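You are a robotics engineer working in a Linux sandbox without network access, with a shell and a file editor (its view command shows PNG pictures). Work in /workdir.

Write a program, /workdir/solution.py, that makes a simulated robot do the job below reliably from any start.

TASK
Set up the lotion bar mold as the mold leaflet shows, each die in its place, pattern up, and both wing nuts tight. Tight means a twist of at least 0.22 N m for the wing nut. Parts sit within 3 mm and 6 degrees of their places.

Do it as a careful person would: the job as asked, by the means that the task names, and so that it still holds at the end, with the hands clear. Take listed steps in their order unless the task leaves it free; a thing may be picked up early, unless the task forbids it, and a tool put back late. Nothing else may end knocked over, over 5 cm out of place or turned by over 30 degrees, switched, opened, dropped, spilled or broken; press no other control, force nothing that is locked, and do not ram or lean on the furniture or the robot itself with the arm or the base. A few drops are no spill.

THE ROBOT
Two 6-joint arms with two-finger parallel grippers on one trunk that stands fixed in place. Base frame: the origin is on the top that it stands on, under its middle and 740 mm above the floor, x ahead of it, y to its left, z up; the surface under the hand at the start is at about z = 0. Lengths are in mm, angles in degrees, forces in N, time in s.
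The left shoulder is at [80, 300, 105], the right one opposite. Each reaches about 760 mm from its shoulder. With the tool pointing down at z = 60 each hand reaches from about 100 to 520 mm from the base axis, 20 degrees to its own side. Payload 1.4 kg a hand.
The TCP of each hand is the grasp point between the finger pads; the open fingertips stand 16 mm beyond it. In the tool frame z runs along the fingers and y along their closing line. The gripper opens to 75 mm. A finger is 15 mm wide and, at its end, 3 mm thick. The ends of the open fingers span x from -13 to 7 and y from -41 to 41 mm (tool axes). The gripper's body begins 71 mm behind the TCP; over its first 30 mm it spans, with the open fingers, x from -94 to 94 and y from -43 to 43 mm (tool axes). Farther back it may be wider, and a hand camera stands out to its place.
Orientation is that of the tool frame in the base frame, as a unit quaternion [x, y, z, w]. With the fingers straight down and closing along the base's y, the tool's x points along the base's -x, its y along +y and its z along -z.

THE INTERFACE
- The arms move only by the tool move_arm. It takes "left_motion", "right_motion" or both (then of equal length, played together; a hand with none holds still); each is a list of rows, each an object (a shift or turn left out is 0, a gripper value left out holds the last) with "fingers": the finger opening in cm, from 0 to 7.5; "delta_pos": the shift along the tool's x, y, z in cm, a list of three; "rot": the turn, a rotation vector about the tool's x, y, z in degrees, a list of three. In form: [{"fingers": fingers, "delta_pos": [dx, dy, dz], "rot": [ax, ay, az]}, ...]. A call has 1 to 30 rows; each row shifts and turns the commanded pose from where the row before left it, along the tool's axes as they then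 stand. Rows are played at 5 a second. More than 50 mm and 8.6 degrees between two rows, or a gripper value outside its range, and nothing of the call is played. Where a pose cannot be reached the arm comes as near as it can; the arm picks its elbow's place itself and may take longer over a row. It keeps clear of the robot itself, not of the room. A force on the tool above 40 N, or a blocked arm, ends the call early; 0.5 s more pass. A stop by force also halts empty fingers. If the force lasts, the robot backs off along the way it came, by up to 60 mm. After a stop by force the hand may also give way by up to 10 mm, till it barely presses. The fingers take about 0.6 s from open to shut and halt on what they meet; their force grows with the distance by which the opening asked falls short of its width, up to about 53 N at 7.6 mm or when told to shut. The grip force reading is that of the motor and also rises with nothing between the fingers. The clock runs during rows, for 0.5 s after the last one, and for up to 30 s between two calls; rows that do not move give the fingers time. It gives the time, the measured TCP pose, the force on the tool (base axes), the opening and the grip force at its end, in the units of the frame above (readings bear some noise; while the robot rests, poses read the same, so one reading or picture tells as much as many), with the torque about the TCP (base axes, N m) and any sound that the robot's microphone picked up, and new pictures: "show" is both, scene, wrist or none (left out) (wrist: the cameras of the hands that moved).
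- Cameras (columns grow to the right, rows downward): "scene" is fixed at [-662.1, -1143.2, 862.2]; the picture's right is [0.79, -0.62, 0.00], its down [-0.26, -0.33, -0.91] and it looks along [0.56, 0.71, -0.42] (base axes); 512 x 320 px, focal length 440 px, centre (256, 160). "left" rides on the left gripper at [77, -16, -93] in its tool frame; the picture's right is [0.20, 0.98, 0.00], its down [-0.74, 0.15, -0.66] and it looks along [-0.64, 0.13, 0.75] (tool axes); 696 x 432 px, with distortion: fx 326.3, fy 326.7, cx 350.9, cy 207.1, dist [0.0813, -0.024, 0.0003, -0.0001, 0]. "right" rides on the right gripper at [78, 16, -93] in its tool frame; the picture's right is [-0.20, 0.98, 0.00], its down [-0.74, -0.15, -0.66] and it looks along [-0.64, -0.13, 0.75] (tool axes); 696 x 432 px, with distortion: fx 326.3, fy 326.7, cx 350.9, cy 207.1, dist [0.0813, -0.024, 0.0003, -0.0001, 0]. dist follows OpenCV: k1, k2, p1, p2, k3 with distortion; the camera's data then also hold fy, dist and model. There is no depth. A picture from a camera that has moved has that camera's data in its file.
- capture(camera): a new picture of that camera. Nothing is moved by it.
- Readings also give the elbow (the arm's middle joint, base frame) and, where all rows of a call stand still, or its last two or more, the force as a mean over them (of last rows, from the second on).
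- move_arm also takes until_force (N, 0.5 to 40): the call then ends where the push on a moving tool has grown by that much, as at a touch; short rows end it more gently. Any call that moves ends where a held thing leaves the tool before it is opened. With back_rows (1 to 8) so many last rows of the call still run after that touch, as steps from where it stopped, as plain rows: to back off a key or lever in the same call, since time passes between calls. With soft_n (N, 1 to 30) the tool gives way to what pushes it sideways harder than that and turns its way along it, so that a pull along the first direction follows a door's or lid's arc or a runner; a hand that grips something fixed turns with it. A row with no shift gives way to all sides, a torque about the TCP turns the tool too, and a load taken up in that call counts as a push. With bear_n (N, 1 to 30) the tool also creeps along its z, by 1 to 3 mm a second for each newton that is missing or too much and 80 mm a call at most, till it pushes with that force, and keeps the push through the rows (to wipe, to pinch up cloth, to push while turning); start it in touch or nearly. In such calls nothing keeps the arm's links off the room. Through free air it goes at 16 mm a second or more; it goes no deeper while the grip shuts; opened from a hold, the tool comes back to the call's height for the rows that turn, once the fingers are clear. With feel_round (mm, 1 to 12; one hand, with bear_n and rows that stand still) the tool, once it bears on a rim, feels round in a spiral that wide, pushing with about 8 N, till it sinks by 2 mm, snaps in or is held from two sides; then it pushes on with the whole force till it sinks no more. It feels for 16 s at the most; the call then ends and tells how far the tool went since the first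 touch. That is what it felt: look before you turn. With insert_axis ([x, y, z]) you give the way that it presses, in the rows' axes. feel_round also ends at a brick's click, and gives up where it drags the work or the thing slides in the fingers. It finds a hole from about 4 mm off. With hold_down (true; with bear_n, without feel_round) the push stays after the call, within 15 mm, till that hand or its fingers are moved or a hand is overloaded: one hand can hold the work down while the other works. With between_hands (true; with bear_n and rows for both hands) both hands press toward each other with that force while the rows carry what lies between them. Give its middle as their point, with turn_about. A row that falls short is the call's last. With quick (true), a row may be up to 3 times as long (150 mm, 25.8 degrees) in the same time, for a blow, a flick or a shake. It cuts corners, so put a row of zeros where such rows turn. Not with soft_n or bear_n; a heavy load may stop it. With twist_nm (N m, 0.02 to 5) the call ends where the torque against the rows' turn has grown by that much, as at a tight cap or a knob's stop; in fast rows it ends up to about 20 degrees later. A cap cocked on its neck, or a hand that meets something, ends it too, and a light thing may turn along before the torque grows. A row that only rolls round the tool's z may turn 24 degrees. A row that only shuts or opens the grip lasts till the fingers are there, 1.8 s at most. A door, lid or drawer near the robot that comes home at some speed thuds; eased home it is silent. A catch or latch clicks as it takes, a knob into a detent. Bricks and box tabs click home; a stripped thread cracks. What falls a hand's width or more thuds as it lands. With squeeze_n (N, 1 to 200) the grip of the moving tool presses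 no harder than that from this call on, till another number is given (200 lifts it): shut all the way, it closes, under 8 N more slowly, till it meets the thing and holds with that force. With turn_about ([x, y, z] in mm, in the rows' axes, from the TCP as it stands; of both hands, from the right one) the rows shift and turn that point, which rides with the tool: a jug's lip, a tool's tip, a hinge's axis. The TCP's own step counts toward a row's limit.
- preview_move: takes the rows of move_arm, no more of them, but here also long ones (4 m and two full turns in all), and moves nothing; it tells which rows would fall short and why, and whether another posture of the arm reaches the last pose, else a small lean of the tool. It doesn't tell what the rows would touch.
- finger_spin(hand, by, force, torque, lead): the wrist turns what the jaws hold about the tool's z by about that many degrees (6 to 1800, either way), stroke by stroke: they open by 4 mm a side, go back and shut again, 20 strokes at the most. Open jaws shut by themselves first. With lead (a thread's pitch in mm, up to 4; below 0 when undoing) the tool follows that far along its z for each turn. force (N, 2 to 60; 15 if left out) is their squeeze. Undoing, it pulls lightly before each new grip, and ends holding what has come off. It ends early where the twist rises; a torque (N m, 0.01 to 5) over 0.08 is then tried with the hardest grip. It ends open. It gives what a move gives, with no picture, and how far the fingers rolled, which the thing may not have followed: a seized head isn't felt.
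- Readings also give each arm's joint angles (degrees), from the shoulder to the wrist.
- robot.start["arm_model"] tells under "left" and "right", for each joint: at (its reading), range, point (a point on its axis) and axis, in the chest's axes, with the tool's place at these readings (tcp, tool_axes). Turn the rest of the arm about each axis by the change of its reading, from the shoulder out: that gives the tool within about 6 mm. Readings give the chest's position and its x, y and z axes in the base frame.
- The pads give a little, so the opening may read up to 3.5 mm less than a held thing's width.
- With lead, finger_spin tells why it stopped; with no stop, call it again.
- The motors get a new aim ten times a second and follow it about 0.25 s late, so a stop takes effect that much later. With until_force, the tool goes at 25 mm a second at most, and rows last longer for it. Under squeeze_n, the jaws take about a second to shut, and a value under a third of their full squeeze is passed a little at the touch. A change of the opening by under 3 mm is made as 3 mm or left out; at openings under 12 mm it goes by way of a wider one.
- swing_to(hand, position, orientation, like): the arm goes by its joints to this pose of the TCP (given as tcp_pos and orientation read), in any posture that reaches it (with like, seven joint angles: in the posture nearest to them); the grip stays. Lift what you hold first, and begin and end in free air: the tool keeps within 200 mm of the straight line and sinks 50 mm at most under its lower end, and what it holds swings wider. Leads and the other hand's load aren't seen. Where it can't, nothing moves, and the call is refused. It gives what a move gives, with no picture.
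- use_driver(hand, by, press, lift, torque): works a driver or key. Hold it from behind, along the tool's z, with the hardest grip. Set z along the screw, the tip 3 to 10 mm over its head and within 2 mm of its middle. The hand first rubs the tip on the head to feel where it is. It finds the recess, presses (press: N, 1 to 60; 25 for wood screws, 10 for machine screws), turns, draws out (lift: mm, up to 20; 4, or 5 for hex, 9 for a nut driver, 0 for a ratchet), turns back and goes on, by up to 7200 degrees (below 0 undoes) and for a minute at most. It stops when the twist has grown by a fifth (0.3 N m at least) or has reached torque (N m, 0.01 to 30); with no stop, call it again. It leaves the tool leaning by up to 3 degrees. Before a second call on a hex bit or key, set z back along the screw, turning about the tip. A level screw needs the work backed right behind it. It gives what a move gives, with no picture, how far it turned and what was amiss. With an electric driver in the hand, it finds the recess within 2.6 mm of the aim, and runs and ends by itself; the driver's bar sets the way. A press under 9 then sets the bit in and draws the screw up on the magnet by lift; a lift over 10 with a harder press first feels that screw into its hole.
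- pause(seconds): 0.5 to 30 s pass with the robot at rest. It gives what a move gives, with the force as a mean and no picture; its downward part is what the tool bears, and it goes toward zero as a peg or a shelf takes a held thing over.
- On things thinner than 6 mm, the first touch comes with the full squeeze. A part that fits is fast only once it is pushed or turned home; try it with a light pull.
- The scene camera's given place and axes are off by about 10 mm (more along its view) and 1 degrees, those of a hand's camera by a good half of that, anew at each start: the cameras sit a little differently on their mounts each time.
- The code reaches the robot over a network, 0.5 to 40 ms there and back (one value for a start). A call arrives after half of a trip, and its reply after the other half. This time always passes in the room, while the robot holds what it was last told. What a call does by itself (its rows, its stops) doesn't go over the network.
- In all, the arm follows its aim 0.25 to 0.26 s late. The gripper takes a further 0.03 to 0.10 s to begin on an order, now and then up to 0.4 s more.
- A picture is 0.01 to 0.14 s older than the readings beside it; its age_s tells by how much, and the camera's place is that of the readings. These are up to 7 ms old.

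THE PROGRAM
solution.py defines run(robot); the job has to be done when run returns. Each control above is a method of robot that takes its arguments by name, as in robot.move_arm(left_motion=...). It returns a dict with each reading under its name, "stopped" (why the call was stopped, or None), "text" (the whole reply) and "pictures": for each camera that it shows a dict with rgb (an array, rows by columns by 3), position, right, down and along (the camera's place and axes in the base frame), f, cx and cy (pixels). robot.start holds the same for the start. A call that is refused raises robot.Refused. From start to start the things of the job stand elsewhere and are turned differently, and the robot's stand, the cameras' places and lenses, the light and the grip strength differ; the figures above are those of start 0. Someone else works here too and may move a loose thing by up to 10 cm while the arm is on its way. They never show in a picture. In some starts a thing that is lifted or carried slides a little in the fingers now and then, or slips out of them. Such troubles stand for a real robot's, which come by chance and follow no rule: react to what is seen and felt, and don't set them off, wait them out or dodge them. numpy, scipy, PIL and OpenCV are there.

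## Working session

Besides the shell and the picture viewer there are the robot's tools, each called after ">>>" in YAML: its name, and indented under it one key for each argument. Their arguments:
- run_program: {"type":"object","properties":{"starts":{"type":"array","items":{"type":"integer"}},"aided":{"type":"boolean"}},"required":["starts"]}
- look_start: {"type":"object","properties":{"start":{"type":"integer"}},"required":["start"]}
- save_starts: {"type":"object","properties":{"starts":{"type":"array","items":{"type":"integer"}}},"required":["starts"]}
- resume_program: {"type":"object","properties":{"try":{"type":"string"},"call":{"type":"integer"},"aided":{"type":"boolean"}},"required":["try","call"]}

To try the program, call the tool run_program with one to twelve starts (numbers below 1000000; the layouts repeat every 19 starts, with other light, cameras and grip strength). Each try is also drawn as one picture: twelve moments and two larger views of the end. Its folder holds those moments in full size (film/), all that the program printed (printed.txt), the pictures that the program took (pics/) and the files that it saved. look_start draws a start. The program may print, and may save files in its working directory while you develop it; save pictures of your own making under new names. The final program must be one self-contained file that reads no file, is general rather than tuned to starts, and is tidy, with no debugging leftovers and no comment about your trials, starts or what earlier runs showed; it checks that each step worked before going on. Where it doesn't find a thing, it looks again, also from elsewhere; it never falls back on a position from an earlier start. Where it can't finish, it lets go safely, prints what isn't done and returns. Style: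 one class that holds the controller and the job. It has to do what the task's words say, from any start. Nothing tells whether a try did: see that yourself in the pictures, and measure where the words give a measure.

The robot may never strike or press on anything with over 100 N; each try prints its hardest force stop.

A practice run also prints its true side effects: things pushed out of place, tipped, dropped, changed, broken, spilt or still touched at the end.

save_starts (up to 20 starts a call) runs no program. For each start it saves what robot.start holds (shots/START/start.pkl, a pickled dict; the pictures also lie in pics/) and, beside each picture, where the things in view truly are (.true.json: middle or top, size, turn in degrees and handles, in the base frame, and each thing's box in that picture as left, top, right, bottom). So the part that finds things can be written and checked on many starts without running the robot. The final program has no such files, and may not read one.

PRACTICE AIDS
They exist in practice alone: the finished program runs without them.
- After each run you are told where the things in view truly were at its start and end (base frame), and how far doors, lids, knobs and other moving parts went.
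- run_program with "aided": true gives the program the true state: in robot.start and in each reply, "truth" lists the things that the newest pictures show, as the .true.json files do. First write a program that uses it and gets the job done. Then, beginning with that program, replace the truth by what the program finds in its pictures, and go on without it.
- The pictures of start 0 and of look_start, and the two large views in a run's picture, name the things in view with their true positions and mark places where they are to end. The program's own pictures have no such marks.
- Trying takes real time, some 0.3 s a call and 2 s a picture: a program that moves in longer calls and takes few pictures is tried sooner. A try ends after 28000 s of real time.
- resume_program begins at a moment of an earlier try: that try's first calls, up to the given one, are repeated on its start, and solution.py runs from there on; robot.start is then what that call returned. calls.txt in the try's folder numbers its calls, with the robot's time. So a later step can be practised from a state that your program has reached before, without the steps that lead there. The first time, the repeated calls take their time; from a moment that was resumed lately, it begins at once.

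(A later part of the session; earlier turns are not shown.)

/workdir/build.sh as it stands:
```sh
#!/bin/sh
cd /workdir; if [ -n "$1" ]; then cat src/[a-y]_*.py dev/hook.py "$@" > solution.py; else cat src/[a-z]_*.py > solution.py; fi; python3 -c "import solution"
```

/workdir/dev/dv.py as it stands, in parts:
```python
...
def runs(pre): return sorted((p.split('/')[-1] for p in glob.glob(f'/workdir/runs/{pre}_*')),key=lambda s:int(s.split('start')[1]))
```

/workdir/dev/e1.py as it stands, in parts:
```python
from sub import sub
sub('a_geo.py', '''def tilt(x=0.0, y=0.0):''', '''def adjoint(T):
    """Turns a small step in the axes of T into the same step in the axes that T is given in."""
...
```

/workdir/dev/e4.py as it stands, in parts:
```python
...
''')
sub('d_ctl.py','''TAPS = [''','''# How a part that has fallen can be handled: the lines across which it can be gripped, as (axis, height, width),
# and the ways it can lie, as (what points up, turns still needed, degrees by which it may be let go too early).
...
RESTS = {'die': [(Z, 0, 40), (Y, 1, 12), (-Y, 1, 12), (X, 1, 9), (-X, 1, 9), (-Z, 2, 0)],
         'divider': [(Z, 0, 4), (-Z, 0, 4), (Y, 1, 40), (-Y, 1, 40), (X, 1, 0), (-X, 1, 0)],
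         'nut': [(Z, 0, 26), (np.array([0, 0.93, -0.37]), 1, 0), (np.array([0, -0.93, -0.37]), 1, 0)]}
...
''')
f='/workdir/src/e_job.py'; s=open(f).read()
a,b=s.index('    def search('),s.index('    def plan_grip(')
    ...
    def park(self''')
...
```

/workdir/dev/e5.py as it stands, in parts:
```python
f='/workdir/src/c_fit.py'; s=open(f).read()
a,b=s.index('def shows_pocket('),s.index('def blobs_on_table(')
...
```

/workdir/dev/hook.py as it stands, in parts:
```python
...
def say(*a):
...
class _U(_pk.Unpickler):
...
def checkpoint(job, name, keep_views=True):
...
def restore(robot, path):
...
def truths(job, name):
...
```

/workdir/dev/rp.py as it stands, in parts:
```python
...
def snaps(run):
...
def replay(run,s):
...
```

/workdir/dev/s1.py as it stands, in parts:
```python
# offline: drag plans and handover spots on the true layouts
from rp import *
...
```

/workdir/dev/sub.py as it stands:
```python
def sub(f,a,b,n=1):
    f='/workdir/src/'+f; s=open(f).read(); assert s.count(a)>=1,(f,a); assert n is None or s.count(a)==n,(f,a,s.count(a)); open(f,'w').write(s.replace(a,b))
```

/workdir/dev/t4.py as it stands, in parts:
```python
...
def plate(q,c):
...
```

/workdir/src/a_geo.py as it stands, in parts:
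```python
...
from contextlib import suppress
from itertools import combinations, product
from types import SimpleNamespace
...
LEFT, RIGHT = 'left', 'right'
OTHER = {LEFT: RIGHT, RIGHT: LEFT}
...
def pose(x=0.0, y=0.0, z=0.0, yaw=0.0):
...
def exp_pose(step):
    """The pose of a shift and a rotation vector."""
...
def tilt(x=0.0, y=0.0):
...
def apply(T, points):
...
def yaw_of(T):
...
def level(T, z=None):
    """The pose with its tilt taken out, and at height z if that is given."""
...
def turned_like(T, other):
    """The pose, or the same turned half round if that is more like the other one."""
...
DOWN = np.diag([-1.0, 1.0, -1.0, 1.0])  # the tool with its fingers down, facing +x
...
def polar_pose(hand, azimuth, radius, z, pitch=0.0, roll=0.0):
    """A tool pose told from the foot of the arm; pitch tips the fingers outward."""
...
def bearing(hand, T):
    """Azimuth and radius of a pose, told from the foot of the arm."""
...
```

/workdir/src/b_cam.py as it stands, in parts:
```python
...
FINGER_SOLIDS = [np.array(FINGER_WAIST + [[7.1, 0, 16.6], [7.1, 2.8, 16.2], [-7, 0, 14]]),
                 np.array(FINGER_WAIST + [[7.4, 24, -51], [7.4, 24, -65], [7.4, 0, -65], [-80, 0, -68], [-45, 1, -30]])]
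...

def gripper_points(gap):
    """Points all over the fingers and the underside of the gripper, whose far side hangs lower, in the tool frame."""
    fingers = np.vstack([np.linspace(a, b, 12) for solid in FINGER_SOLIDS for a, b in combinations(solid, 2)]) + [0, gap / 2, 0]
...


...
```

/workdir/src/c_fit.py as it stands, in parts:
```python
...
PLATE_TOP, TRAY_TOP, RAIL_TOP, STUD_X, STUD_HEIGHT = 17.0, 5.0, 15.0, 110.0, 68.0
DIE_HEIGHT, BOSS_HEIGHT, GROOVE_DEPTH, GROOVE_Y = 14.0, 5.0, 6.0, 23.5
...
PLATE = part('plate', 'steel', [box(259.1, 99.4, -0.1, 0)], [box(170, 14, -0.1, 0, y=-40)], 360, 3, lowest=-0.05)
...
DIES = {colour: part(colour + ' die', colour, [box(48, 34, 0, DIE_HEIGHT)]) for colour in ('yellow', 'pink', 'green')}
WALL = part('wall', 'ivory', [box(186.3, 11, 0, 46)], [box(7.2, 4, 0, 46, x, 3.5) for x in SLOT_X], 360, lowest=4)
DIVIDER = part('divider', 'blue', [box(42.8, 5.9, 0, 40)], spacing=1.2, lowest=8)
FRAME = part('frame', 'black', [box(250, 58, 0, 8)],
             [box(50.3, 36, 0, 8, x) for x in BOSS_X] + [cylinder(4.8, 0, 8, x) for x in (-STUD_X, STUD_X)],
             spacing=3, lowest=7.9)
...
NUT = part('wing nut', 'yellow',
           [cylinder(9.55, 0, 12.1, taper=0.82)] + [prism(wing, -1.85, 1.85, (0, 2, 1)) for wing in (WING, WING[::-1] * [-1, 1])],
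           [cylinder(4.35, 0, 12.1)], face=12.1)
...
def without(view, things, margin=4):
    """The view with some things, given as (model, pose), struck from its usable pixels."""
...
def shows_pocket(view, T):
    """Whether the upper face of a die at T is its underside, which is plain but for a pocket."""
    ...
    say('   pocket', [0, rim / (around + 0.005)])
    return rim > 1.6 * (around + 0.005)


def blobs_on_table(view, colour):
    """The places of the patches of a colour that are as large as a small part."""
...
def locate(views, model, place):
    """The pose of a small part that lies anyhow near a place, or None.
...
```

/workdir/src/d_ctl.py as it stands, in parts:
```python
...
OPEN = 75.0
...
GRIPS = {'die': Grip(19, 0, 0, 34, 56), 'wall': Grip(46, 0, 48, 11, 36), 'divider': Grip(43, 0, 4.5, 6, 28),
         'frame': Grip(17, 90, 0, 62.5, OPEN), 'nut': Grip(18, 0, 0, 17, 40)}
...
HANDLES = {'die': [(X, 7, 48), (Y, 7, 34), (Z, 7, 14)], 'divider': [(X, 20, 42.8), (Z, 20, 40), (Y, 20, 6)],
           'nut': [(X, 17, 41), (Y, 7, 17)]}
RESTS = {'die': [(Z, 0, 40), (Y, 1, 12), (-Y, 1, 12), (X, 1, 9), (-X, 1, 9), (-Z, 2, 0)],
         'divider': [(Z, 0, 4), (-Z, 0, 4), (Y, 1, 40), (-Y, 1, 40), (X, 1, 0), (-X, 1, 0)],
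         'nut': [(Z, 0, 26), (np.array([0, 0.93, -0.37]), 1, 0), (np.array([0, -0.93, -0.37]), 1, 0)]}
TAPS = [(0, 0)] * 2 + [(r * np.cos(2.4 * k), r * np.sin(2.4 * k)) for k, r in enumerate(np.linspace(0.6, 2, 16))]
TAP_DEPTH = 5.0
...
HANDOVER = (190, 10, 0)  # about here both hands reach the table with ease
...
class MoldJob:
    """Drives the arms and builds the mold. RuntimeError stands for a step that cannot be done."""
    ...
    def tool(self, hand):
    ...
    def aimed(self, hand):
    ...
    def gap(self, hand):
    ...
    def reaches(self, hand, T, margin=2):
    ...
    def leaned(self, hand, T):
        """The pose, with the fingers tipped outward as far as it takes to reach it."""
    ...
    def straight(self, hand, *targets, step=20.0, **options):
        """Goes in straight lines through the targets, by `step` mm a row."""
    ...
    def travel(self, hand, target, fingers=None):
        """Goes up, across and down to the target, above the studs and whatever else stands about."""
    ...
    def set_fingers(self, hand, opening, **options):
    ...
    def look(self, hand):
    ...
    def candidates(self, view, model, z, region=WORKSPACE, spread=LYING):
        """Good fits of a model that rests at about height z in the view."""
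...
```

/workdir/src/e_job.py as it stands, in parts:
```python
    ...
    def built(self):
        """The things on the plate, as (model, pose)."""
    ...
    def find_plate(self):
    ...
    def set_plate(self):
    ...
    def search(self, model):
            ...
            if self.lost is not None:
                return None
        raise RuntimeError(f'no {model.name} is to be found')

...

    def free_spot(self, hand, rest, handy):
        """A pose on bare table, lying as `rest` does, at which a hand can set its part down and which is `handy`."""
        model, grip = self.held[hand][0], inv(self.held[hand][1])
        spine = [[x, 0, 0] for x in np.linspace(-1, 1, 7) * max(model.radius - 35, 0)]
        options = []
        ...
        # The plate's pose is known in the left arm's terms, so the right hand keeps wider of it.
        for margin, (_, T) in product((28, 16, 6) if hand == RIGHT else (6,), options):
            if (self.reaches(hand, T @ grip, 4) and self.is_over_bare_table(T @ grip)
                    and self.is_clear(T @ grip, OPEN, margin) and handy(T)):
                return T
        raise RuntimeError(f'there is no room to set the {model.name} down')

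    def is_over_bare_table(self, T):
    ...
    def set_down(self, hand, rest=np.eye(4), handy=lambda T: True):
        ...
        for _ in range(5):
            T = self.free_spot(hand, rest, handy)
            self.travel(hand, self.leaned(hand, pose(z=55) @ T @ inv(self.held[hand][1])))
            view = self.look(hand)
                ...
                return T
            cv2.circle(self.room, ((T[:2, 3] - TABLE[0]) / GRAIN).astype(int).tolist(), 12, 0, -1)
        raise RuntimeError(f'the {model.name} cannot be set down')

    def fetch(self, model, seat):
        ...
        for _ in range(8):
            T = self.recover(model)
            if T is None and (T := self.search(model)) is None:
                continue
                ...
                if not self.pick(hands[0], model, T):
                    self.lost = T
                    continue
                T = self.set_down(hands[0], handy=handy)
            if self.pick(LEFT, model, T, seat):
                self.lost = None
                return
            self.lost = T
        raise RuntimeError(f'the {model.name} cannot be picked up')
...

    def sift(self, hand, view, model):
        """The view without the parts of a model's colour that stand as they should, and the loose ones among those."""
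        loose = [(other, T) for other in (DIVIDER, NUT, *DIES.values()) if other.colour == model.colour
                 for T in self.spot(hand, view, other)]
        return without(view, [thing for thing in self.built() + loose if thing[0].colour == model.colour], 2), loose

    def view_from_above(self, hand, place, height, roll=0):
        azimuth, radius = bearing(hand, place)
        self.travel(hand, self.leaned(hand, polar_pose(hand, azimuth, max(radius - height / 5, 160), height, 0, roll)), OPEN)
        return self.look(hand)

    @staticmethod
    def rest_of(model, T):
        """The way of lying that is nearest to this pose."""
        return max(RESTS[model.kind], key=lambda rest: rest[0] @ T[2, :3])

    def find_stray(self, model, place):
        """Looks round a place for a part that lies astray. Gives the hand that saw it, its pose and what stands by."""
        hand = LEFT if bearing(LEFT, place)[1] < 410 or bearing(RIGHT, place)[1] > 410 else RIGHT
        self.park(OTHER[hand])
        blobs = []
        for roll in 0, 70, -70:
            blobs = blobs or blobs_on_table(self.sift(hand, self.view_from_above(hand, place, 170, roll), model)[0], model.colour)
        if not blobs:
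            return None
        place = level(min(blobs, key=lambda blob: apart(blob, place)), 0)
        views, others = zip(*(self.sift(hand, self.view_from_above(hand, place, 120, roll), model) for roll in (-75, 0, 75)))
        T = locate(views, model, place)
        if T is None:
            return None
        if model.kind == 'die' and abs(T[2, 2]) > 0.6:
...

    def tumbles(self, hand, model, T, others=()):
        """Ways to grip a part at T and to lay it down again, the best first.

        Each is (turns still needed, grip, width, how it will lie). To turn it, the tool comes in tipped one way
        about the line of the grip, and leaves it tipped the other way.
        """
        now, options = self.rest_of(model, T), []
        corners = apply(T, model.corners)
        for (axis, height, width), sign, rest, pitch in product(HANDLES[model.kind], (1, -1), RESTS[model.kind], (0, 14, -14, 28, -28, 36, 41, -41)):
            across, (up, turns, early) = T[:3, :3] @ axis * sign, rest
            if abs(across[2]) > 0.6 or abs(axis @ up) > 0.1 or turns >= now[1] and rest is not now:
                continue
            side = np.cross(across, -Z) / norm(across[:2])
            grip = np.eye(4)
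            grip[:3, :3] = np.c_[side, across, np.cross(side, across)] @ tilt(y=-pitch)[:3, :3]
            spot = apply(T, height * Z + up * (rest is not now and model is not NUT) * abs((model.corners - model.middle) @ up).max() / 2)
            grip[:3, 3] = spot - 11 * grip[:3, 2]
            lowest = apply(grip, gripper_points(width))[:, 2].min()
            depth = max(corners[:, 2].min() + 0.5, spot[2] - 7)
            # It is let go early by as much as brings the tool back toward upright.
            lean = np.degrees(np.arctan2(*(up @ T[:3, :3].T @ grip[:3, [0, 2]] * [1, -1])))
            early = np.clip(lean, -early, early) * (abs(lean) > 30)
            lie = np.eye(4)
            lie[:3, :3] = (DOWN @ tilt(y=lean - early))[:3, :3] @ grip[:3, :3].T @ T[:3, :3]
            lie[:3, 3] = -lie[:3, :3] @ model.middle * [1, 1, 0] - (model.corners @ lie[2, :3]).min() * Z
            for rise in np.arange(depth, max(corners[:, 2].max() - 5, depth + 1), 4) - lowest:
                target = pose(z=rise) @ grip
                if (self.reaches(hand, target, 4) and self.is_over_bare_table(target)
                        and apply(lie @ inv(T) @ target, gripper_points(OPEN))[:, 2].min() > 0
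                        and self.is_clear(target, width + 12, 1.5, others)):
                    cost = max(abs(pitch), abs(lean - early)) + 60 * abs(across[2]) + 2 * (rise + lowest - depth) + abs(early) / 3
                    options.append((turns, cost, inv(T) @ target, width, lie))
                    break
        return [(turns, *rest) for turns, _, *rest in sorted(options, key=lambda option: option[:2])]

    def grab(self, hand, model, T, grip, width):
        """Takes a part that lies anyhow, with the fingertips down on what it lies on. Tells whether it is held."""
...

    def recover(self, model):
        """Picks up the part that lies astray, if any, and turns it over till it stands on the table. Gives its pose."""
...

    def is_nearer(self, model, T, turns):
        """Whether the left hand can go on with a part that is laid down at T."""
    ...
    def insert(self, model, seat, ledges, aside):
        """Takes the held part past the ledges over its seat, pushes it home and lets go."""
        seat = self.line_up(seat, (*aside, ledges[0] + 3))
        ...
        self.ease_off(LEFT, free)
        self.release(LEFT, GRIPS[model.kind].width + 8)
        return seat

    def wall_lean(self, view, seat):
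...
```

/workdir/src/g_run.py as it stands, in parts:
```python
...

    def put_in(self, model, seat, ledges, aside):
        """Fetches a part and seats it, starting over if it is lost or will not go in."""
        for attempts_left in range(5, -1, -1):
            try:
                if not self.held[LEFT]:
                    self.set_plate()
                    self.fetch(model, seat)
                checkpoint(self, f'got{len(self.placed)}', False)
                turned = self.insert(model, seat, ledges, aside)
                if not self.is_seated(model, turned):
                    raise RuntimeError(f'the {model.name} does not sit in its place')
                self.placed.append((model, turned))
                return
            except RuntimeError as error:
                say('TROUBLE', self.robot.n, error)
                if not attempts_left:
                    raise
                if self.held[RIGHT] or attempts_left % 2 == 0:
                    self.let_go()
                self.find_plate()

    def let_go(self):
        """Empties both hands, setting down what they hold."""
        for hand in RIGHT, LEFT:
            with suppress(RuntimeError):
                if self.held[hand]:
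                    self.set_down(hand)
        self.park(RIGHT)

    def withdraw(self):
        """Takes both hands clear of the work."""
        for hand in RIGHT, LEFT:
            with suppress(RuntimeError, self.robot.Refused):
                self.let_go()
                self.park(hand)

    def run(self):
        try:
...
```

```bash
cd /workdir/dev && cat > e6.py <<'EOF'
from sub import sub
sub('c_fit.py','rim > 1.6 *','rim > 2.5 *')
f='/workdir/src/e_job.py'; s=open(f).read()
a,b=s.index('    def sift('),s.index('    def tumbles(')
s=s[:a]+'''    def sift(self, hand, view, model):
        """The view without the parts of a model's colour that stand as they should, and the loose ones among those."""
        loose = [(other, T) for other in (WALL, FRAME, DIVIDER, NUT, *DIES.values()) if other.colour == model.colour
                 for T in self.spot(hand, view, other)]
        return without(view, [thing for thing in self.built() + loose if thing[0].colour == model.colour], 2), loose

    def view_from_above(self, hand, place, height, roll=0):
        azimuth, radius = bearing(hand, place)
        self.travel(hand, self.leaned(hand, polar_pose(hand, azimuth, max(radius - height / 5, 160), height, 0, roll)), OPEN)
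        return self.look(hand)

    @staticmethod
    def rest_of(model, T):
        """The way of lying that is nearest to this pose."""
        return max(RESTS[model.kind], key=lambda rest: rest[0] @ T[2, :3])

    def examine(self, hand, model, place, expected):
        """Looks at a fallen part from three sides. Gives its pose, or None, and the parts that stand by."""
        views, others = zip(*(self.sift(hand, self.view_from_above(hand, place, 120, roll), model) for roll in (-75, 0, 75)))
        T = locate(views, model, place)
        if T is not None and model.kind == 'die':
            over = pose(z=DIE_HEIGHT) @ tilt(x=180)
            if abs(T[2, 2]) > 0.6:
                T = T if T[2, 2] > 0 else T @ over
                T = T @ over if any([shows_pocket(view, T) for view in views]) else T
            elif T[:3, 2] @ expected[:3, 2] < 0:  # on its side it shows neither face
                T = T @ over
        return T, sum(others, [])

'''+s[b:]
a,b=s.index('    def recover('),s.index('    def is_nearer(')
s=s[:a]+'''    def turn_over(self, hand, model, T, others):
        """Moves a fallen part to bare table, turned a step nearer to upright if that can be done. Tells where it is."""
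        for turns, grip, width, lie in self.tumbles(hand, model, T, others)[:8]:
            handy = partial(self.is_nearer, model, turns)
            if self.free_spot(hand, model, grip, lie, handy) is not None:
                say('  tumble', turns, (T @ grip)[2, :3], (lie @ grip)[2, :3], lie[2, :3], width)
                return self.set_down(hand, lie, handy) if self.grab(hand, model, T, grip, width) else T
        raise RuntimeError(f'the {model.name} lies where no hand can grip it')

    def recover(self, model):
        """Looks where a part was lost and stands it up again. Gives its pose, or None if it is not there."""
        for _ in range(9):
            place = self.lost
            hand = LEFT if bearing(LEFT, place)[1] < max(410, bearing(RIGHT, place)[1]) else RIGHT
            self.park(OTHER[hand])
            for roll in 0, 70, -70:
                view, loose = self.sift(hand, self.view_from_above(hand, place, 170, roll), model)
                fallen = blobs_on_table(view, model.colour) if model.kind in RESTS else []
                standing = [T for other, T in loose if other is model]
                if fallen or standing:
                    break
            T = None
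            if fallen:
                T, others = self.examine(hand, model, min(fallen, key=partial(apart, place)), place)
            if T is None:
                self.lost = None
                return min(standing, key=partial(apart, place), default=None)
            say('STRAY', self.robot.n, hand, apply(T, model.middle), T[2, :3], truths(self, model.kind))
            self.lost = self.turn_over(hand, model, T, others)
        raise RuntimeError(f'the {model.name} cannot be stood up again')

'''+s[b:]
open(f,'w').write(s)
sub('e_job.py','def is_nearer(self, model, T, turns):','def is_nearer(self, model, turns, T):')
sub('e_job.py','''    def free_spot(self, hand, rest, handy):
        """A pose on bare table, lying as `rest` does, at which a hand can set its part down and which is `handy`."""
        model, grip = self.held[hand][0], inv(self.held[hand][1])
''','''    def free_spot(self, hand, model, grip, rest, handy):
        """A `handy` pose on bare table, lying as `rest` does, at which a hand can set a part down, or None."""
''')
sub('e_job.py','''        raise RuntimeError(f'there is no room to set the {model.name} down')
''','''        return None
''')
sub('e_job.py','''            T = self.free_spot(hand, rest, handy)
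''','''            T = self.free_spot(hand, model, inv(self.held[hand][1]), rest, handy)
            if T is None:
                break
''')
sub('e_job.py','''f'the {model.name} cannot be set down')''','''f'there is no room to set the {model.name} down')''')
sub('e_job.py','''            T = self.recover(model)
''','''            T = None if self.lost is None else self.recover(model)
''')
sub('e_job.py','''                self.lost = None
                return
            self.lost = T''','''                return
            self.lost = T''')
sub('a_geo.py','from itertools','from functools import partial\nfrom itertools')
f='/workdir/src/g_run.py'; s=open(f).read()
a,b=s.index('    def put_in('),s.index('    def withdraw(')
s=s[:a]+'''    def put_in(self, model, seat, ledges, aside):
        """Fetches a part and seats it, starting over if it is lost or will not go in."""
        for attempts_left in range(5, -1, -1):
            try:
                if not self.held[LEFT]:
                    self.set_plate()
                    self.fetch(model, seat)
                checkpoint(self, f'got{len(self.placed)}', False)
                turned, grip = self.insert(model, seat, ledges, aside)
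                if self.is_seated(model, turned):
                    self.placed.append((model, turned))
                    return
                if not self.grab(LEFT, model, self.plate @ turned, grip, GRIPS[model.kind].width):
                    self.lost = self.plate @ turned
                raise RuntimeError(f'the {model.name} does not sit in its place')
            except RuntimeError as error:
                say('TROUBLE', self.robot.n, error)
                if not attempts_left:
                    raise
                if self.held[RIGHT] or attempts_left % 2 == 0:
                    self.let_go()
                self.find_plate()

    def let_go(self):
        """Empties both hands: on bare table if there is room, or else gently on whatever is below."""
        for hand in RIGHT, LEFT:
            with suppress(RuntimeError):
                if self.held[hand]:
                    self.lost = self.set_down(hand)
            with suppress(RuntimeError):
                if self.held[hand]:
                    self.straight(hand, pose(z=5 - self.aimed(hand)[2, 3]) @ self.aimed(hand), step=5, until_force=10)
                    self.lost = self.tool(hand)
                    self.release(hand, min(self.gap(hand) + 10, OPEN))
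        self.park(RIGHT)

'''+s[b:]
open(f,'w').write(s)
sub('e_job.py','''        self.release(LEFT, GRIPS[model.kind].width + 8)
        return seat
''','''        grip = inv(self.held[LEFT][1])
        self.release(LEFT, GRIPS[model.kind].width + 8)
        return seat, grip
''')
sub('e_job.py','''pushes it home and lets go."""''','''pushes it home and lets go. Gives the seat and the grip."""''')
EOF
python3 e6.py && cd .. && ./build.sh dev/x1.py && cd dev && cat > t1.py <<'EOF'
# offline: plan whole tumbling sequences
from rp import *
import rp,time; rp.say=lambda *a:None
def load(p):
    job=MoldJob.__new__(MoldJob); job.lost=None; vars(job).update(_U(open(glob.glob('/workdir/runs/'+p)[0],'rb')).load()[1]); return job
def lying(m,up,x,y,yaw,z=0):
    T=np.eye(4); T[:3,:3]=Rotation.align_vectors([Z],[up])[0].as_matrix(); T=pose(yaw=yaw)@T
    T[:3,3]=[x,y,0]-T[:3,:3]@m.middle; T[2,3]-=apply(T,m.corners)[:,2].min()-z; return T
for ck in sys.argv[1:]:
  job=load(ck); print(ck,job.plate[:2,3],yaw_of(job.plate))
  for m,up,at in [(DIES['pink'],-Z,(250,-280,30,5)),(DIES['pink'],X,(200,0,70,0)),(DIVIDER,Y,(330,-200,10,5)),(DIVIDER,Y,(200,20,100,0)),(DIVIDER,X,(200,20,100,0)),(NUT,RESTS['nut'][1][0],(200,20,100,0)),(NUT,RESTS['nut'][2][0],(300,-250,0,5))]:
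    T=lying(m,up,*at); t0=time.time(); print(m.name,up,at)
    for k in range(5):
        hand = LEFT if bearing(LEFT, T)[1] < max(410, bearing(RIGHT, T)[1]) else RIGHT
        opts=job.tumbles(hand,m,T)
        for i,(turns,grip,width,lie) in enumerate(opts[:8]):
            S=job.free_spot(hand,m,grip,lie,partial(job.is_nearer,m,turns))
            if S is not None: break
        else: print('   stuck',len(opts)); break
        tl=lambda A:round(np.degrees(np.arcsin(A[2,0])))
        print('  ',hand,i,'turns',turns,'w',width,'pitch',tl(T@grip),'->',tl(S@grip),'up',S[2,:3],'at',S[:2,3],'tip z',round(apply(T@grip,gripper_points(width))[:,2].min(),1),round(apply(S@grip,gripper_points(75))[:,2].min(),1),'t',round(time.time()-t0,1))
        if not turns: break
        u=S[:3,:3]@job.rest_of(m,S)[0]; T=pose(*S[:3,3])@exp_pose([0,0,0,*np.degrees(np.cross(u,Z))])@pose(*-S[:3,3])@S; T[2,3]-=apply(T,m.corners)[:,2].min()
EOF
python3 t1.py '033_start24/ck_*_at1.pkl'
```

```text
Traceback (most recent call last):
  File "/workdir/dev/t1.py", line 10, in <module>
    job=load(ck); print(ck,job.plate[:2,3],yaw_of(job.plate))
  File "/workdir/dev/t1.py", line 5, in load
    job=MoldJob.__new__(MoldJob); job.lost=None; vars(job).update(_U(open(glob.glob('/workdir/runs/'+p)[0],'rb')).load()[1]); return job
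                                                                  ^^
NameError: name '_U' is not defined
```

```bash
cd /workdir/dev && cat >> rp.py <<'EOF'
def load(p):
    job=MoldJob.__new__(MoldJob); job.lost=None; vars(job).update(_U(open(glob.glob('/workdir/runs/'+p)[0],'rb')).load()[1]); return job
EOF
sed -i '/^def load/,+1d' t1.py; python3 t1.py '033_start24/ck_*_at1.pkl'
```

```text
033_start24/ck_*_at1.pkl [298.26  97.43] 46.87512853758267
pink die [-0. -0. -1.] (250, -280, 30, 5)
   right 0 turns 2 w 34 pitch 0 -> 0 up [ 0.  0. -1.] at [120. -55.] tip z 5.5 0.5 t 1.4
   left 0 turns 1 w 34 pitch -41 -> 40 up [-0.99  0.   -0.16] at [173.71 122.14] tip z 0.5 15.6 t 2.7
   left 0 turns 0 w 34 pitch 28 -> -22 up [-0.64 -0.    0.77] at [251.   202.05] tip z 17.0 14.9 t 3.3
pink die [1. 0. 0.] (200, 0, 70, 0)
   left 0 turns 0 w 34 pitch 14 -> -36 up [0.64 0.   0.77] at [251.   202.05] tip z 17.0 13.2 t 0.7
divider [0. 1. 0.] (330, -200, 10, 5)
   stuck 12
divider [0. 1. 0.] (200, 20, 100, 0)
   stuck 0
divider [1. 0. 0.] (200, 20, 100, 0)
   left 1 turns 1 w 40 pitch 0 -> 0 up [ 1. -0.  0.] at [163.51 113.69] tip z 18.4 18.4 t 2.2
   left 0 turns 0 w 6 pitch 41 -> -45 up [ 0.07  0.   -1.  ] at [256.28 214.44] tip z 14.4 23.6 t 3.0
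wing nut [ 0.    0.93 -0.37] (200, 20, 100, 0)
   left 0 turns 1 w 41 pitch 41 -> 41 up [ 0.    0.93 -0.37] at [174.43 117.21] tip z 4.5 4.5 t 1.0
   left 0 turns 0 w 41 pitch 41 -> -45 up [-0.    0.44  0.9 ] at [250.98 202.06] tip z 4.5 12.2 t 1.5
wing nut [ 0.   -0.93 -0.37] (300, -250, 0, 5)
   right 1 turns 1 w 41 pitch 0 -> 0 up [ 0.   -0.93 -0.37] at [133.21  85.6 ] tip z 5.5 0.5 t 45.9
   left 0 turns 0 w 41 pitch 41 -> -45 up [ 0.   -0.44  0.9 ] at [250.98 202.06] tip z 4.5 12.2 t 46.4
```

```bash
cd /workdir/dev && cat > t2.py <<'EOF'
exec(open('t1.py').read().split('for ck in')[0])
job=load('033_start24/ck_*_at1.pkl'); m=DIVIDER
for at in (150,130),(250,210),(130,-60):
  for yaw in range(0,180,20):
    T=lying(m,Y,*at,yaw); o=job.tumbles(LEFT,m,T)
    tl=lambda A:round(np.degrees(np.arcsin(A[2,0])))
    print(at,yaw,[(t,w,tl(T@g),tl(l@g)) for t,g,w,l in o if t==0][:4],len(o))
EOF
python3 t2.py
```

```text
(150, 130) 0 [] 12
(150, 130) 20 [] 15
(150, 130) 40 [] 15
(150, 130) 60 [] 14
(150, 130) 80 [] 13
(150, 130) 100 [] 12
(150, 130) 120 [] 15
(150, 130) 140 [] 15
(150, 130) 160 [] 13
(250, 210) 0 [] 12
(250, 210) 20 [] 12
(250, 210) 40 [] 13
(250, 210) 60 [] 15
(250, 210) 80 [] 13
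(250, 210) 100 [] 12
(250, 210) 120 [] 12
(250, 210) 140 [] 14
(250, 210) 160 [] 14
(130, -60) 0 [] 8
(130, -60) 20 [] 11
(130, -60) 40 [] 7
(130, -60) 60 [] 3
(130, -60) 80 [] 7
(130, -60) 100 [] 8
(130, -60) 120 [] 8
(130, -60) 140 [] 4
(130, -60) 160 [] 6
```

```bash
cd /workdir/dev && cat > t3.py <<'EOF'
exec(open('t1.py').read().split('for ck in')[0])
job=load('033_start24/ck_*_at1.pkl'); m=DIVIDER
T=lying(m,Y,250,210,40); print(T, job.rest_of(m,T))
for t,g,w,l in job.tumbles(LEFT,m,T): print(t,w,(T@g)[2],(l@g)[2])
print([ (r is job.rest_of(m,T)) for r in RESTS['divider']])
EOF
python3 t3.py; grep -n "def tumbles" -A36 ../src/e_job.py | sed -n 6,22p
```

```text
[[  0.77  -0.     0.64 237.14]
 [  0.64   0.    -0.77 225.32]
 [  0.     1.     0.     2.95]
 [  0.     0.     0.     1.  ]] (array([0., 1., 0.]), 1, 40)
1 42.8 [ 0.   0.  -1.  17.1] [ 0.  -0.  -1.  17.1]
1 40 [ 0.   0.  -1.  17.1] [-0.  -0.  -1.  17.1]
1 40 [ 0.  -0.  -1.  17.1] [ 0.   0.  -1.  17.1]
1 42.8 [-0.24  0.   -0.97 18.32] [-0.24 -0.   -0.97 18.32]
1 42.8 [ 0.24  0.   -0.97 15.78] [ 0.24  0.   -0.97 15.78]
1 40 [ 0.24  0.   -0.97 15.78] [ 0.24  0.   -0.97 15.78]
1 40 [-0.24 -0.   -0.97 18.32] [-0.24 -0.   -0.97 18.32]
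1 40 [ 0.24 -0.   -0.97 15.78] [ 0.24  0.   -0.97 15.78]
1 42.8 [-0.47  0.   -0.88 18.49] [-0.47 -0.   -0.88 18.49]
1 40 [ 0.47  0.   -0.88 16.15] [ 0.47 -0.   -0.88 16.15]
1 40 [-0.47 -0.   -0.88 18.49] [-0.47  0.   -0.88 18.49]
1 40 [-0.59 -0.   -0.81 18.1 ] [ 0.   -0.   -1.   31.02]
1 40 [-0.66 -0.   -0.75 17.69] [-0.02 -0.   -1.   31.94]
[False, False, True, False, False, False]
362-        """
363-        now, options = self.rest_of(model, T), []
364-        corners = apply(T, model.corners)
365-        for (axis, height, width), sign, rest, pitch in product(HANDLES[model.kind], (1, -1), RESTS[model.kind], (0, 14, -14, 28, -28, 36, 41, -41)):
366-            across, (up, turns, early) = T[:3, :3] @ axis * sign, rest
367-            if abs(across[2]) > 0.6 or abs(axis @ up) > 0.1 or turns >= now[1] and rest is not now:
368-                continue
369-            side = np.cross(across, -Z) / norm(across[:2])
370-            grip = np.eye(4)
371-            grip[:3, :3] = np.c_[side, across, np.cross(side, across)] @ tilt(y=-pitch)[:3, :3]
372-            spot = apply(T, height * Z + up * (rest is not now and model is not NUT) * abs((model.corners - model.middle) @ up).max() / 2)
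373-            grip[:3, 3] = spot - 11 * grip[:3, 2]
374-            lowest = apply(grip, gripper_points(width))[:, 2].min()
375-            depth = max(corners[:, 2].min() + 0.5, spot[2] - 7)
376-            # It is let go early by as much as brings the tool back toward upright.
377-            lean = np.degrees(np.arctan2(*(up @ T[:3, :3].T @ grip[:3, [0, 2]] * [1, -1])))
378-            early = np.clip(lean, -early, early) * (abs(lean) > 30)
```

```bash
cd /workdir/dev && cat > e7.py <<'EOF'
f='/workdir/src/e_job.py'; s=open(f).read()
a,b=s.index('    def tumbles('),s.index('    def grab(')
s=s[:a]+'''    def tumbles(self, hand, model, T, others=()):
        """Ways to grip a part at T and to lay it down again, the best first.

        Each is (turns still needed, grip, width, how it will lie). To turn it, the tool comes in tipped one way
        about the line of the grip, and leaves it tipped the other way.
        """
        now, heights, options = self.rest_of(model, T), apply(T, model.corners)[:, 2], []
        for (axis, height, width), sign, rest, pitch in product(HANDLES[model.kind], (1, -1), RESTS[model.kind], PITCHES):
            across, (up, turns, early), turning = T[:3, :3] @ axis * sign, rest, rest is not now
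            if abs(across[2]) > 0.6 or abs(axis @ up) > 0.1 or turning and turns >= now[1]:
                continue
            side = np.cross(Z, across) / norm(across[:2])
            grip = np.eye(4)
            grip[:3, :3] = np.c_[side, across, np.cross(side, across)] @ tilt(y=-pitch)[:3, :3]
            # The pads take it near the edge that is to become its top.
            spot = apply(T, height * Z + 0.7 * up * ((model.corners - model.middle) @ up).max() * (turning and model is not NUT))
            grip[:3, 3] = spot - 11 * grip[:3, 2]
            lean = np.degrees(np.arctan2(*(T[:3, :3] @ up @ grip[:3, [0, 2]] * [1, -1])))
            early = np.clip(lean, -early, early) * turning
            lie = np.eye(4)
            lie[:3, :3] = (DOWN @ tilt(y=lean - early))[:3, :3] @ grip[:3, :3].T @ T[:3, :3]
            lie[:3, 3] = -lie[:3, :3] @ model.middle * [1, 1, 0] - (model.corners @ lie[2, :3]).min() * Z
            tip = apply(grip, FINGER_SOLIDS[0])[:, 2].min()
            deepest = max(heights.min() + 0.5, spot[2] - 7)
            for depth in np.arange(deepest, max((spot[2] if model is NUT else heights.max()) - 4, deepest + 1), 3):
                target = pose(z=depth - tip) @ grip
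                if (self.reaches(hand, target, 4) and self.is_over_bare_table(target)
                        and apply(lie @ inv(T) @ target, gripper_points(OPEN))[:, 2].min() > 0
                        and self.is_clear(target, width + 12, 1.5, others)):
                    cost = max(abs(pitch), abs(lean - early)) + 60 * abs(across[2]) + 2 * (depth - deepest)
                    options.append((turns, cost, inv(T) @ target, width, lie))
                    break
        return [(turns, *rest) for turns, _, *rest in sorted(options, key=lambda option: option[:2])]

'''+s[b:]
open(f,'w').write(s)
from sub import sub
sub('d_ctl.py','TAPS = [','PITCHES = 0, 14, -14, 28, -28, 35, 42\nTAPS = [')
sub('d_ctl.py','(Z, 0, 40), (Y, 1, 12)','(Z, 0, 33), (Y, 1, 12)')
sub('b_cam.py','def gripper_points','@cache\ndef gripper_points')
sub('a_geo.py','import partial','import cache, partial')
sub('e_job.py','''        for margin, (_, T) in product((28, 16, 6) if hand == RIGHT else (6,), options):
            if (self.reaches(hand, T @ grip, 4) and self.is_over_bare_table(T @ grip)
                    and self.is_clear(T @ grip, OPEN, margin) and handy(T)):
                return T
        return None
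''','''        spots = (T for margin, (_, T) in product((28, 16, 6) if hand == RIGHT else (6,), options)
                 if self.reaches(hand, T @ grip, 4) and self.is_over_bare_table(T @ grip) and self.is_clear(T @ grip, OPEN, margin))
        return next(filter(handy, islice(spots, 600)), None)
''')
sub('a_geo.py','import combinations, product','import combinations, islice, product')
EOF
python3 e7.py; python3 t2.py | cut -c1-120; sed -i 's/(200,20,100,0)/(140,20,100,0)/g; s/(200,0,70,0)/(140,0,70,0)/' t1.py; python3 t1.py '033_start24/ck_*_at1.pkl' '033_start23/ck_*_at7.pkl'
```

```text
(150, 130) 0 [(0, 42.8, -42, 44)] 13
(150, 130) 20 [] 15
(150, 130) 40 [] 15
(150, 130) 60 [] 14
(150, 130) 80 [] 13
(150, 130) 100 [] 12
(150, 130) 120 [] 16
(150, 130) 140 [(0, 42.8, -42, 44)] 16
(150, 130) 160 [(0, 42.8, -42, 44)] 14
(250, 210) 0 [] 12
(250, 210) 20 [] 12
(250, 210) 40 [] 13
(250, 210) 60 [(0, 42.8, -42, 44)] 16
(250, 210) 80 [(0, 42.8, -42, 44)] 14
(250, 210) 100 [(0, 42.8, -42, 44)] 13
(250, 210) 120 [(0, 42.8, -42, 44)] 13
(250, 210) 140 [(0, 42.8, -42, 44)] 15
(250, 210) 160 [] 14
(130, -60) 0 [(0, 42.8, -42, 44)] 9
(130, -60) 20 [(0, 42.8, -42, 44)] 12
(130, -60) 40 [] 7
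(130, -60) 60 [] 3
(130, -60) 80 [] 7
(130, -60) 100 [] 8
(130, -60) 120 [] 8
(130, -60) 140 [] 4
(130, -60) 160 [] 6
033_start24/ck_*_at1.pkl [298.26  97.43] 46.87512853758267
pink die [-0. -0. -1.] (250, -280, 30, 5)
   right 0 turns 1 w 48 pitch -35 -> 43 up [-0.    0.98 -0.21] at [158.3  -38.58] tip z 14.5 4.8 t 0.7
   left 0 turns 0 w 48 pitch 14 -> -43 up [0.   0.54 0.84] at [251.61 201.74] tip z 10.0 9.0 t 1.2
pink die [1. 0. 0.] (140, 0, 70, 0)
   left 0 turns 0 w 34 pitch 14 -> -43 up [0.54 0.   0.84] at [251.61 201.74] tip z 17.0 12.8 t 0.6
divider [0. 1. 0.] (330, -200, 10, 5)
   right 0 turns 1 w 42.8 pitch 0 -> 0 up [0. 1. 0.] at [131.4   90.33] tip z 5.5 0.5 t 0.2
   left 0 turns 0 w 42.8 pitch -42 -> 44 up [-0.    0.07  1.  ] at [179.19 123.87] tip z 0.5 5.4 t 0.6
divider [0. 1. 0.] (140, 20, 100, 0)
   left 0 turns 1 w 40 pitch 0 -> 0 up [-0.  1.  0.] at [152.4  109.47] tip z 0.5 0.5 t 0.5
   left 0 turns 0 w 42.8 pitch -42 -> 44 up [-0.    0.07  1.  ] at [179.19 123.87] tip z 0.5 5.4 t 0.9
divider [1. 0. 0.] (140, 20, 100, 0)
   left 0 turns 0 w 6 pitch -42 -> 44 up [ 0.07  0.   -1.  ] at [180.81 126.13] tip z 14.4 6.4 t 0.6
wing nut [ 0.    0.93 -0.37] (140, 20, 100, 0)
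   stuck 0
wing nut [ 0.   -0.93 -0.37] (300, -250, 0, 5)
   stuck 8
033_start23/ck_*_at7.pkl [329.21 179.69] -129.10636732026165
pink die [-0. -0. -1.] (250, -280, 30, 5)
   right 0 turns 1 w 48 pitch -35 -> 43 up [-0.    0.98 -0.21] at [203.42   6.91] tip z 14.5 4.8 t 0.6
   left 0 turns 0 w 48 pitch 14 -> -43 up [0.   0.54 0.84] at [208.2   23.36] tip z 10.0 9.0 t 1.1
pink die [1. 0. 0.] (140, 0, 70, 0)
   left 0 turns 0 w 34 pitch 14 -> -43 up [0.54 0.   0.84] at [208.2   23.36] tip z 17.0 12.8 t 0.6
divider [0. 1. 0.] (330, -200, 10, 5)
   right 0 turns 1 w 42.8 pitch 0 -> 0 up [0. 1. 0.] at [190.12   7.16] tip z 5.5 0.5 t 0.3
   left 0 turns 0 w 42.8 pitch -42 -> 44 up [-0.    0.07 -1.  ] at [211.33  20.44] tip z 0.5 5.4 t 0.7
divider [0. 1. 0.] (140, 20, 100, 0)
   left 0 turns 1 w 40 pitch 0 -> 0 up [-0.  1.  0.] at [192.59  25.15] tip z 0.5 0.5 t 0.4
   left 0 turns 0 w 42.8 pitch -42 -> 44 up [-0.    0.07 -1.  ] at [211.33  20.44] tip z 0.5 5.4 t 0.9
divider [1. 0. 0.] (140, 20, 100, 0)
   left 0 turns 0 w 6 pitch -42 -> 44 up [ 0.07  0.   -1.  ] at [211.33  20.44] tip z 14.4 6.4 t 0.7
wing nut [ 0.    0.93 -0.37] (140, 20, 100, 0)
   stuck 3
wing nut [ 0.   -0.93 -0.37] (300, -250, 0, 5)
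   stuck 8
```

```bash
cd /workdir/dev && cat > e8.py <<'EOF'
from sub import sub
sub('e_job.py','''            deepest = max(heights.min() + 0.5, spot[2] - 7)
            for depth in np.arange(deepest, max((spot[2] if model is NUT else heights.max()) - 4, deepest + 1), 3):
''','''            deepest = max(floor + 0.5, spot[2] - 7)
            for depth in np.arange(deepest, max(spot[2] + thick * (not turning) - 4, deepest + 1), 3):
''')
sub('e_job.py','''        now, heights, options = self.rest_of(model, T), apply(T, model.corners)[:, 2], []
''','''        now, floor, options = self.rest_of(model, T), apply(T, model.corners)[:, 2].min(), []
        thick = 0 if model is NUT else ((model.corners - model.middle) @ now[0]).max()
''')
sub('d_ctl.py',"'nut': [(Z, 0, 26)","'nut': [(Z, 0, 35)")
EOF
python3 e8.py; python3 t1.py '033_start24/ck_*_at1.pkl' | cut -c1-130; cat > x3.py <<'EOF'
@guarded
def run(robot):
    job = restore(robot, '033_start24/ck_*_at0.pkl'); job.set_plate()
    steps = job.steps(('yellow', 'pink', 'green'))
    for step in steps[0], steps[5], steps[10]:
        model, seat = step[:2]
        say('=====', model.name); job.fetch(model, seat)
        for where in 'table', 'plate':
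            try:
                if where == 'table': job.travel(LEFT, polar_pose(LEFT, -68, 250, 75, 60))
                else: job.travel(LEFT, job.plate @ pose(-40, 10, 75) @ seat @ inv(job.held[LEFT][1]))
                job.held[LEFT] = None; job.set_fingers(LEFT, 75); robot.pause(seconds=1); job.lost = job.tool(LEFT)
                say('DROPPED', where, robot.n, truths(job, model.kind)); checkpoint(job, 'drop', False)
                job.find_plate(); job.fetch(model, seat); say('FETCHED', robot.n)
            except RuntimeError as e:
                say('ERROR', robot.n, e); job.let_go(); job.lost = None; break
        if job.held[LEFT]:
            job.travel(LEFT, pose(130, 480, 0, 30) @ pose(0, 50 * (model is NUT) - 50 * (model is DIVIDER)) @ inv(job.held[LEFT][1])); job.release(LEFT, 60)
EOF
cd ..; ./build.sh dev/x3.py; ls runs/033_start24/ck_*at0*
```

```text
033_start24/ck_*_at1.pkl [298.26  97.43] 46.87512853758267
pink die [-0. -0. -1.] (250, -280, 30, 5)
   right 0 turns 2 w 34 pitch 0 -> 0 up [ 0.  0. -1.] at [120. -55.] tip z 5.5 0.5 t 0.4
   left 0 turns 1 w 34 pitch -42 -> 39 up [-0.99 -0.   -0.16] at [246.79 201.31] tip z 0.5 22.4 t 1.1
   left 0 turns 0 w 34 pitch 28 -> -29 up [-0.54  0.    0.84] at [251.61 201.74] tip z 17.0 14.1 t 1.5
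pink die [1. 0. 0.] (140, 0, 70, 0)
   left 0 turns 0 w 34 pitch 14 -> -43 up [0.54 0.   0.84] at [251.61 201.74] tip z 17.0 12.8 t 0.5
divider [0. 1. 0.] (330, -200, 10, 5)
   right 0 turns 1 w 42.8 pitch 0 -> 0 up [0. 1. 0.] at [131.4   90.33] tip z 5.5 0.5 t 0.2
   left 0 turns 0 w 42.8 pitch -42 -> 44 up [-0.    0.07  1.  ] at [179.19 123.87] tip z 0.5 5.4 t 0.7
divider [0. 1. 0.] (140, 20, 100, 0)
   left 0 turns 1 w 40 pitch 0 -> 0 up [-0.  1.  0.] at [152.4  109.47] tip z 0.5 0.5 t 0.5
   left 0 turns 0 w 42.8 pitch -42 -> 44 up [-0.    0.07  1.  ] at [179.19 123.87] tip z 0.5 5.4 t 0.9
divider [1. 0. 0.] (140, 20, 100, 0)
   left 0 turns 0 w 6 pitch -42 -> 44 up [ 0.07  0.   -1.  ] at [180.81 126.13] tip z 14.4 6.4 t 0.5
wing nut [ 0.    0.93 -0.37] (140, 20, 100, 0)
   stuck 0
wing nut [ 0.   -0.93 -0.37] (300, -250, 0, 5)
   right 0 turns 1 w 41 pitch 0 -> 0 up [ 0.   -0.93 -0.37] at [133.53  89.46] tip z 5.5 0.5 t 1.8
   left 0 turns 0 w 41 pitch 28 -> -49 up [-0.   -0.57  0.82] at [249.14 200.74] tip z 0.5 3.2 t 2.2
runs/033_start24/ck_63_at0.pkl
```

>>> resume_program:
  try: "033_start24"
  call: 63
  aided: true

```text
start 24: the program ran to its end; ended at 152 s after 41 calls; force stops 0; side effects: none; picture: runs/034_start24/film.png
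truly, at the start (base frame, mm): mold plate middle [314.0, 98.0, 43.0], turned 47.0 degrees; honeycomb die middle [240.0, -208.0, 12.0], turned -87.0 degrees; flower die middle [244.0, -296.0, 12.0], turned -87.0 degrees; leaf die middle [236.0, -120.0, 12.0], turned -87.0 degrees; grooved side wall middle [253.0, 411.0, 28.0], turned -90.0 degrees; grooved side wall middle [323.0, 411.0, 28.0], turned -90.0 degrees; divider middle [396.0, -102.0, 25.0], turned -87.0 degrees; divider middle [399.0, -168.0, 25.0], turned -87.0 degrees; divider middle [402.0, -234.0, 25.0], turned -87.0 degrees; divider middle [405.0, -300.0, 25.0], turned -87.0 degrees; clamp frame middle [413.0, 412.0, 19.0], turned -90.0 degrees; wing nut middle [313.0, -155.0, 16.0], turned -87.0 degrees; wing nut middle [318.0, -255.0, 16.0], turned -87.0 degrees; mold wall tray middle [338.0, 411.0, 8.0], turned -90.0 degrees; mold die tray middle [320.0, -205.0, 7.0], turned -87.0 degrees; mold leaflet middle [600.0, 336.0, 133.0], turned -90.0 degrees
truly, at the end (base frame, mm): mold plate middle [314.0, 98.0, 43.0], turned 47.0 degrees; honeycomb die middle [120.0, -56.0, 7.0], turned -83.0 degrees; flower die middle [244.0, -296.0, 12.0], turned -87.0 degrees; leaf die middle [236.0, -120.0, 12.0], turned -87.0 degrees; grooved side wall middle [253.0, 411.0, 28.0], turned -90.0 degrees; grooved side wall middle [323.0, 411.0, 28.0], turned -90.0 degrees; divider middle [396.0, -102.0, 25.0], turned -87.0 degrees; divider middle [399.0, -168.0, 25.0], turned -87.0 degrees; divider middle [402.0, -234.0, 25.0], turned -87.0 degrees; divider middle [405.0, -300.0, 25.0], turned -87.0 degrees; clamp frame middle [413.0, 412.0, 19.0], turned -90.0 degrees; wing nut middle [313.0, -155.0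, 16.0], turned -87.0 degrees; wing nut middle [318.0, -255.0, 16.0], turned -87.0 degrees; mold die tray middle [320.0, -205.0, 7.0], turned -87.0 degrees; stick leaflet middle [637.0, -120.0, 133.0], turned -90.0 degrees
FAILED
```

```bash
cd /workdir; tail -22 runs/034_start24/dev.txt | cut -c1-200
```

```text
at part n 78 pos [ 238.62 -207.71   24.6 ] lag [-0.43 -0.04 -0.6   0.37  0.33  0.  ] F [ 1.1 -0.4  0.4] M [ 0.02 -0.01  0.03] gap 56.1 0.2 
gripped n 79 pos [ 238.42 -208.42   23.9 ] lag [0.28 0.19 0.1  0.37 0.33 0.  ] F [ 0.2  0.1 -0.1] M [0.   0.02 0.02] gap 33.7 55.4 
   held fresh 0.96 0.94 [ 0.65 -0.21 -0.56 -0.04  0.22  0.3 ] 33.7
   held  0.99 1.0 [-0.12 -0.07  0.03  0.02 -0.24  0.14] 33.7
   held  1.0 1.0 [-0.04 -0.02  0.16  0.    0.06  0.09] 33.7
   footprint 40 0.0
set down n 92 pos [119.22 -54.85  18.66] lag [ 0.26  0.46 -0.03  0.03  0.06  0.07] F [ 0.6  2.5 11.8] M [0.15 0.17 0.01] gap 33.7 55.0 
   spot yellow die 1.0 1.0 [104.16 -56.32  -1.15] [104.15 -56.25  -1.02] 96.5
   pocket [0, np.float32(0.42592797)]
   spot yellow die 0.99 1.0 [103.92 -54.99  -1.09] [103.89 -54.85  -0.71] 96.6
   pocket [0, np.float32(0.5997312)]
Traceback (most recent call last):
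  File "solution.py", line 1800, in run
    try: f(Tap(robot))
         ~^^^^^^^^^^^^
  File "solution.py", line 1826, in run
    say('=====', model.name); job.fetch(model, seat)
                              ~~~~~~~~~^^^^^^^^^^^^^
  File "solution.py", line 1284, in fetch
    raise RuntimeError(f'the {model.name} lies where no hand can grip it')
RuntimeError: the yellow die lies where no hand can grip it
```

```bash
cd /workdir/dev && cat > o1.py <<'EOF'
from rp import *
import rp,re; rp.say=lambda *a:None
for run in runs('033'):
    S=snaps(run); ref=load(run+'/ck_*_at0.pkl'); out=[]
    for s in S:
        if s[1]!=RIGHT or s[2]['plate'] is not None: continue
        s[2]['errors']=ref.errors; s[2]['cast']=ref.cast
        job,h,v=replay(run,s)
        for f in job.candidates(v,PLATE,PLATE_TOP):
            P=turned_like(level(f.pose),ref.plate); out.append((round(f.quality,2),round(f.seen,2),*(apply(ref.plate@inv(P),HANDOVER)-HANDOVER)[:2].round()))
    t=open(f'../runs/{run}/dev.txt').read()
    m=re.findall(r'set down n \d+ pos \[([^\]]*)\][^\n]*\n +spot \w+ die [^\]]*\] \[([^\]]*)\]',t)
    print(run,ref.plate[:2,3].round(),[tuple(map(float,o)) for o in out],'handover',[(np.array(b.split(),float)-np.array(a.split(),float))[:2].round().tolist() for a,b in m])
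EOF
python3 o1.py
```

```text
033_start19 [321. 240.] [] handover [[23.0, -7.0], [23.0, -6.0], [23.0, -7.0]]
033_start21 [366.  74.] [(0.77, 0.76, -17.0, -3.0), (0.68, 0.52, -16.0, -2.0)] handover [[-15.0, -5.0], [-14.0, -4.0], [-15.0, -6.0]]
033_start22 [344. 132.] [] handover [[14.0, 6.0], [12.0, 1.0]]
033_start23 [347. 131.] [] handover [[6.0, -9.0], [7.0, -7.0], [8.0, -9.0]]
033_start24 [297.  98.] [(0.8, 0.69, -13.0, 3.0), (1.0, 0.45, -16.0, 2.0), (0.89, 0.64, -16.0, 2.0)] handover [[-16.0, -3.0], [-17.0, -1.0], [-17.0, -2.0]]
033_start25 [280. 123.] [(0.99, 0.51, -2.0, 1.0)] handover [[-3.0, -1.0], [-5.0, -1.0], [-4.0, -2.0]]
033_start26 [290. 101.] [(0.99, 0.74, 16.0, -7.0)] handover [[17.0, -10.0], [17.0, -7.0], [18.0, -12.0]]
033_start27 [255. 125.] [(0.77, 0.51, -36.0, -1.0), (0.71, 0.45, -39.0, -3.0)] handover [[-33.0, -8.0], [-32.0, -7.0], [-34.0, -8.0]]
```

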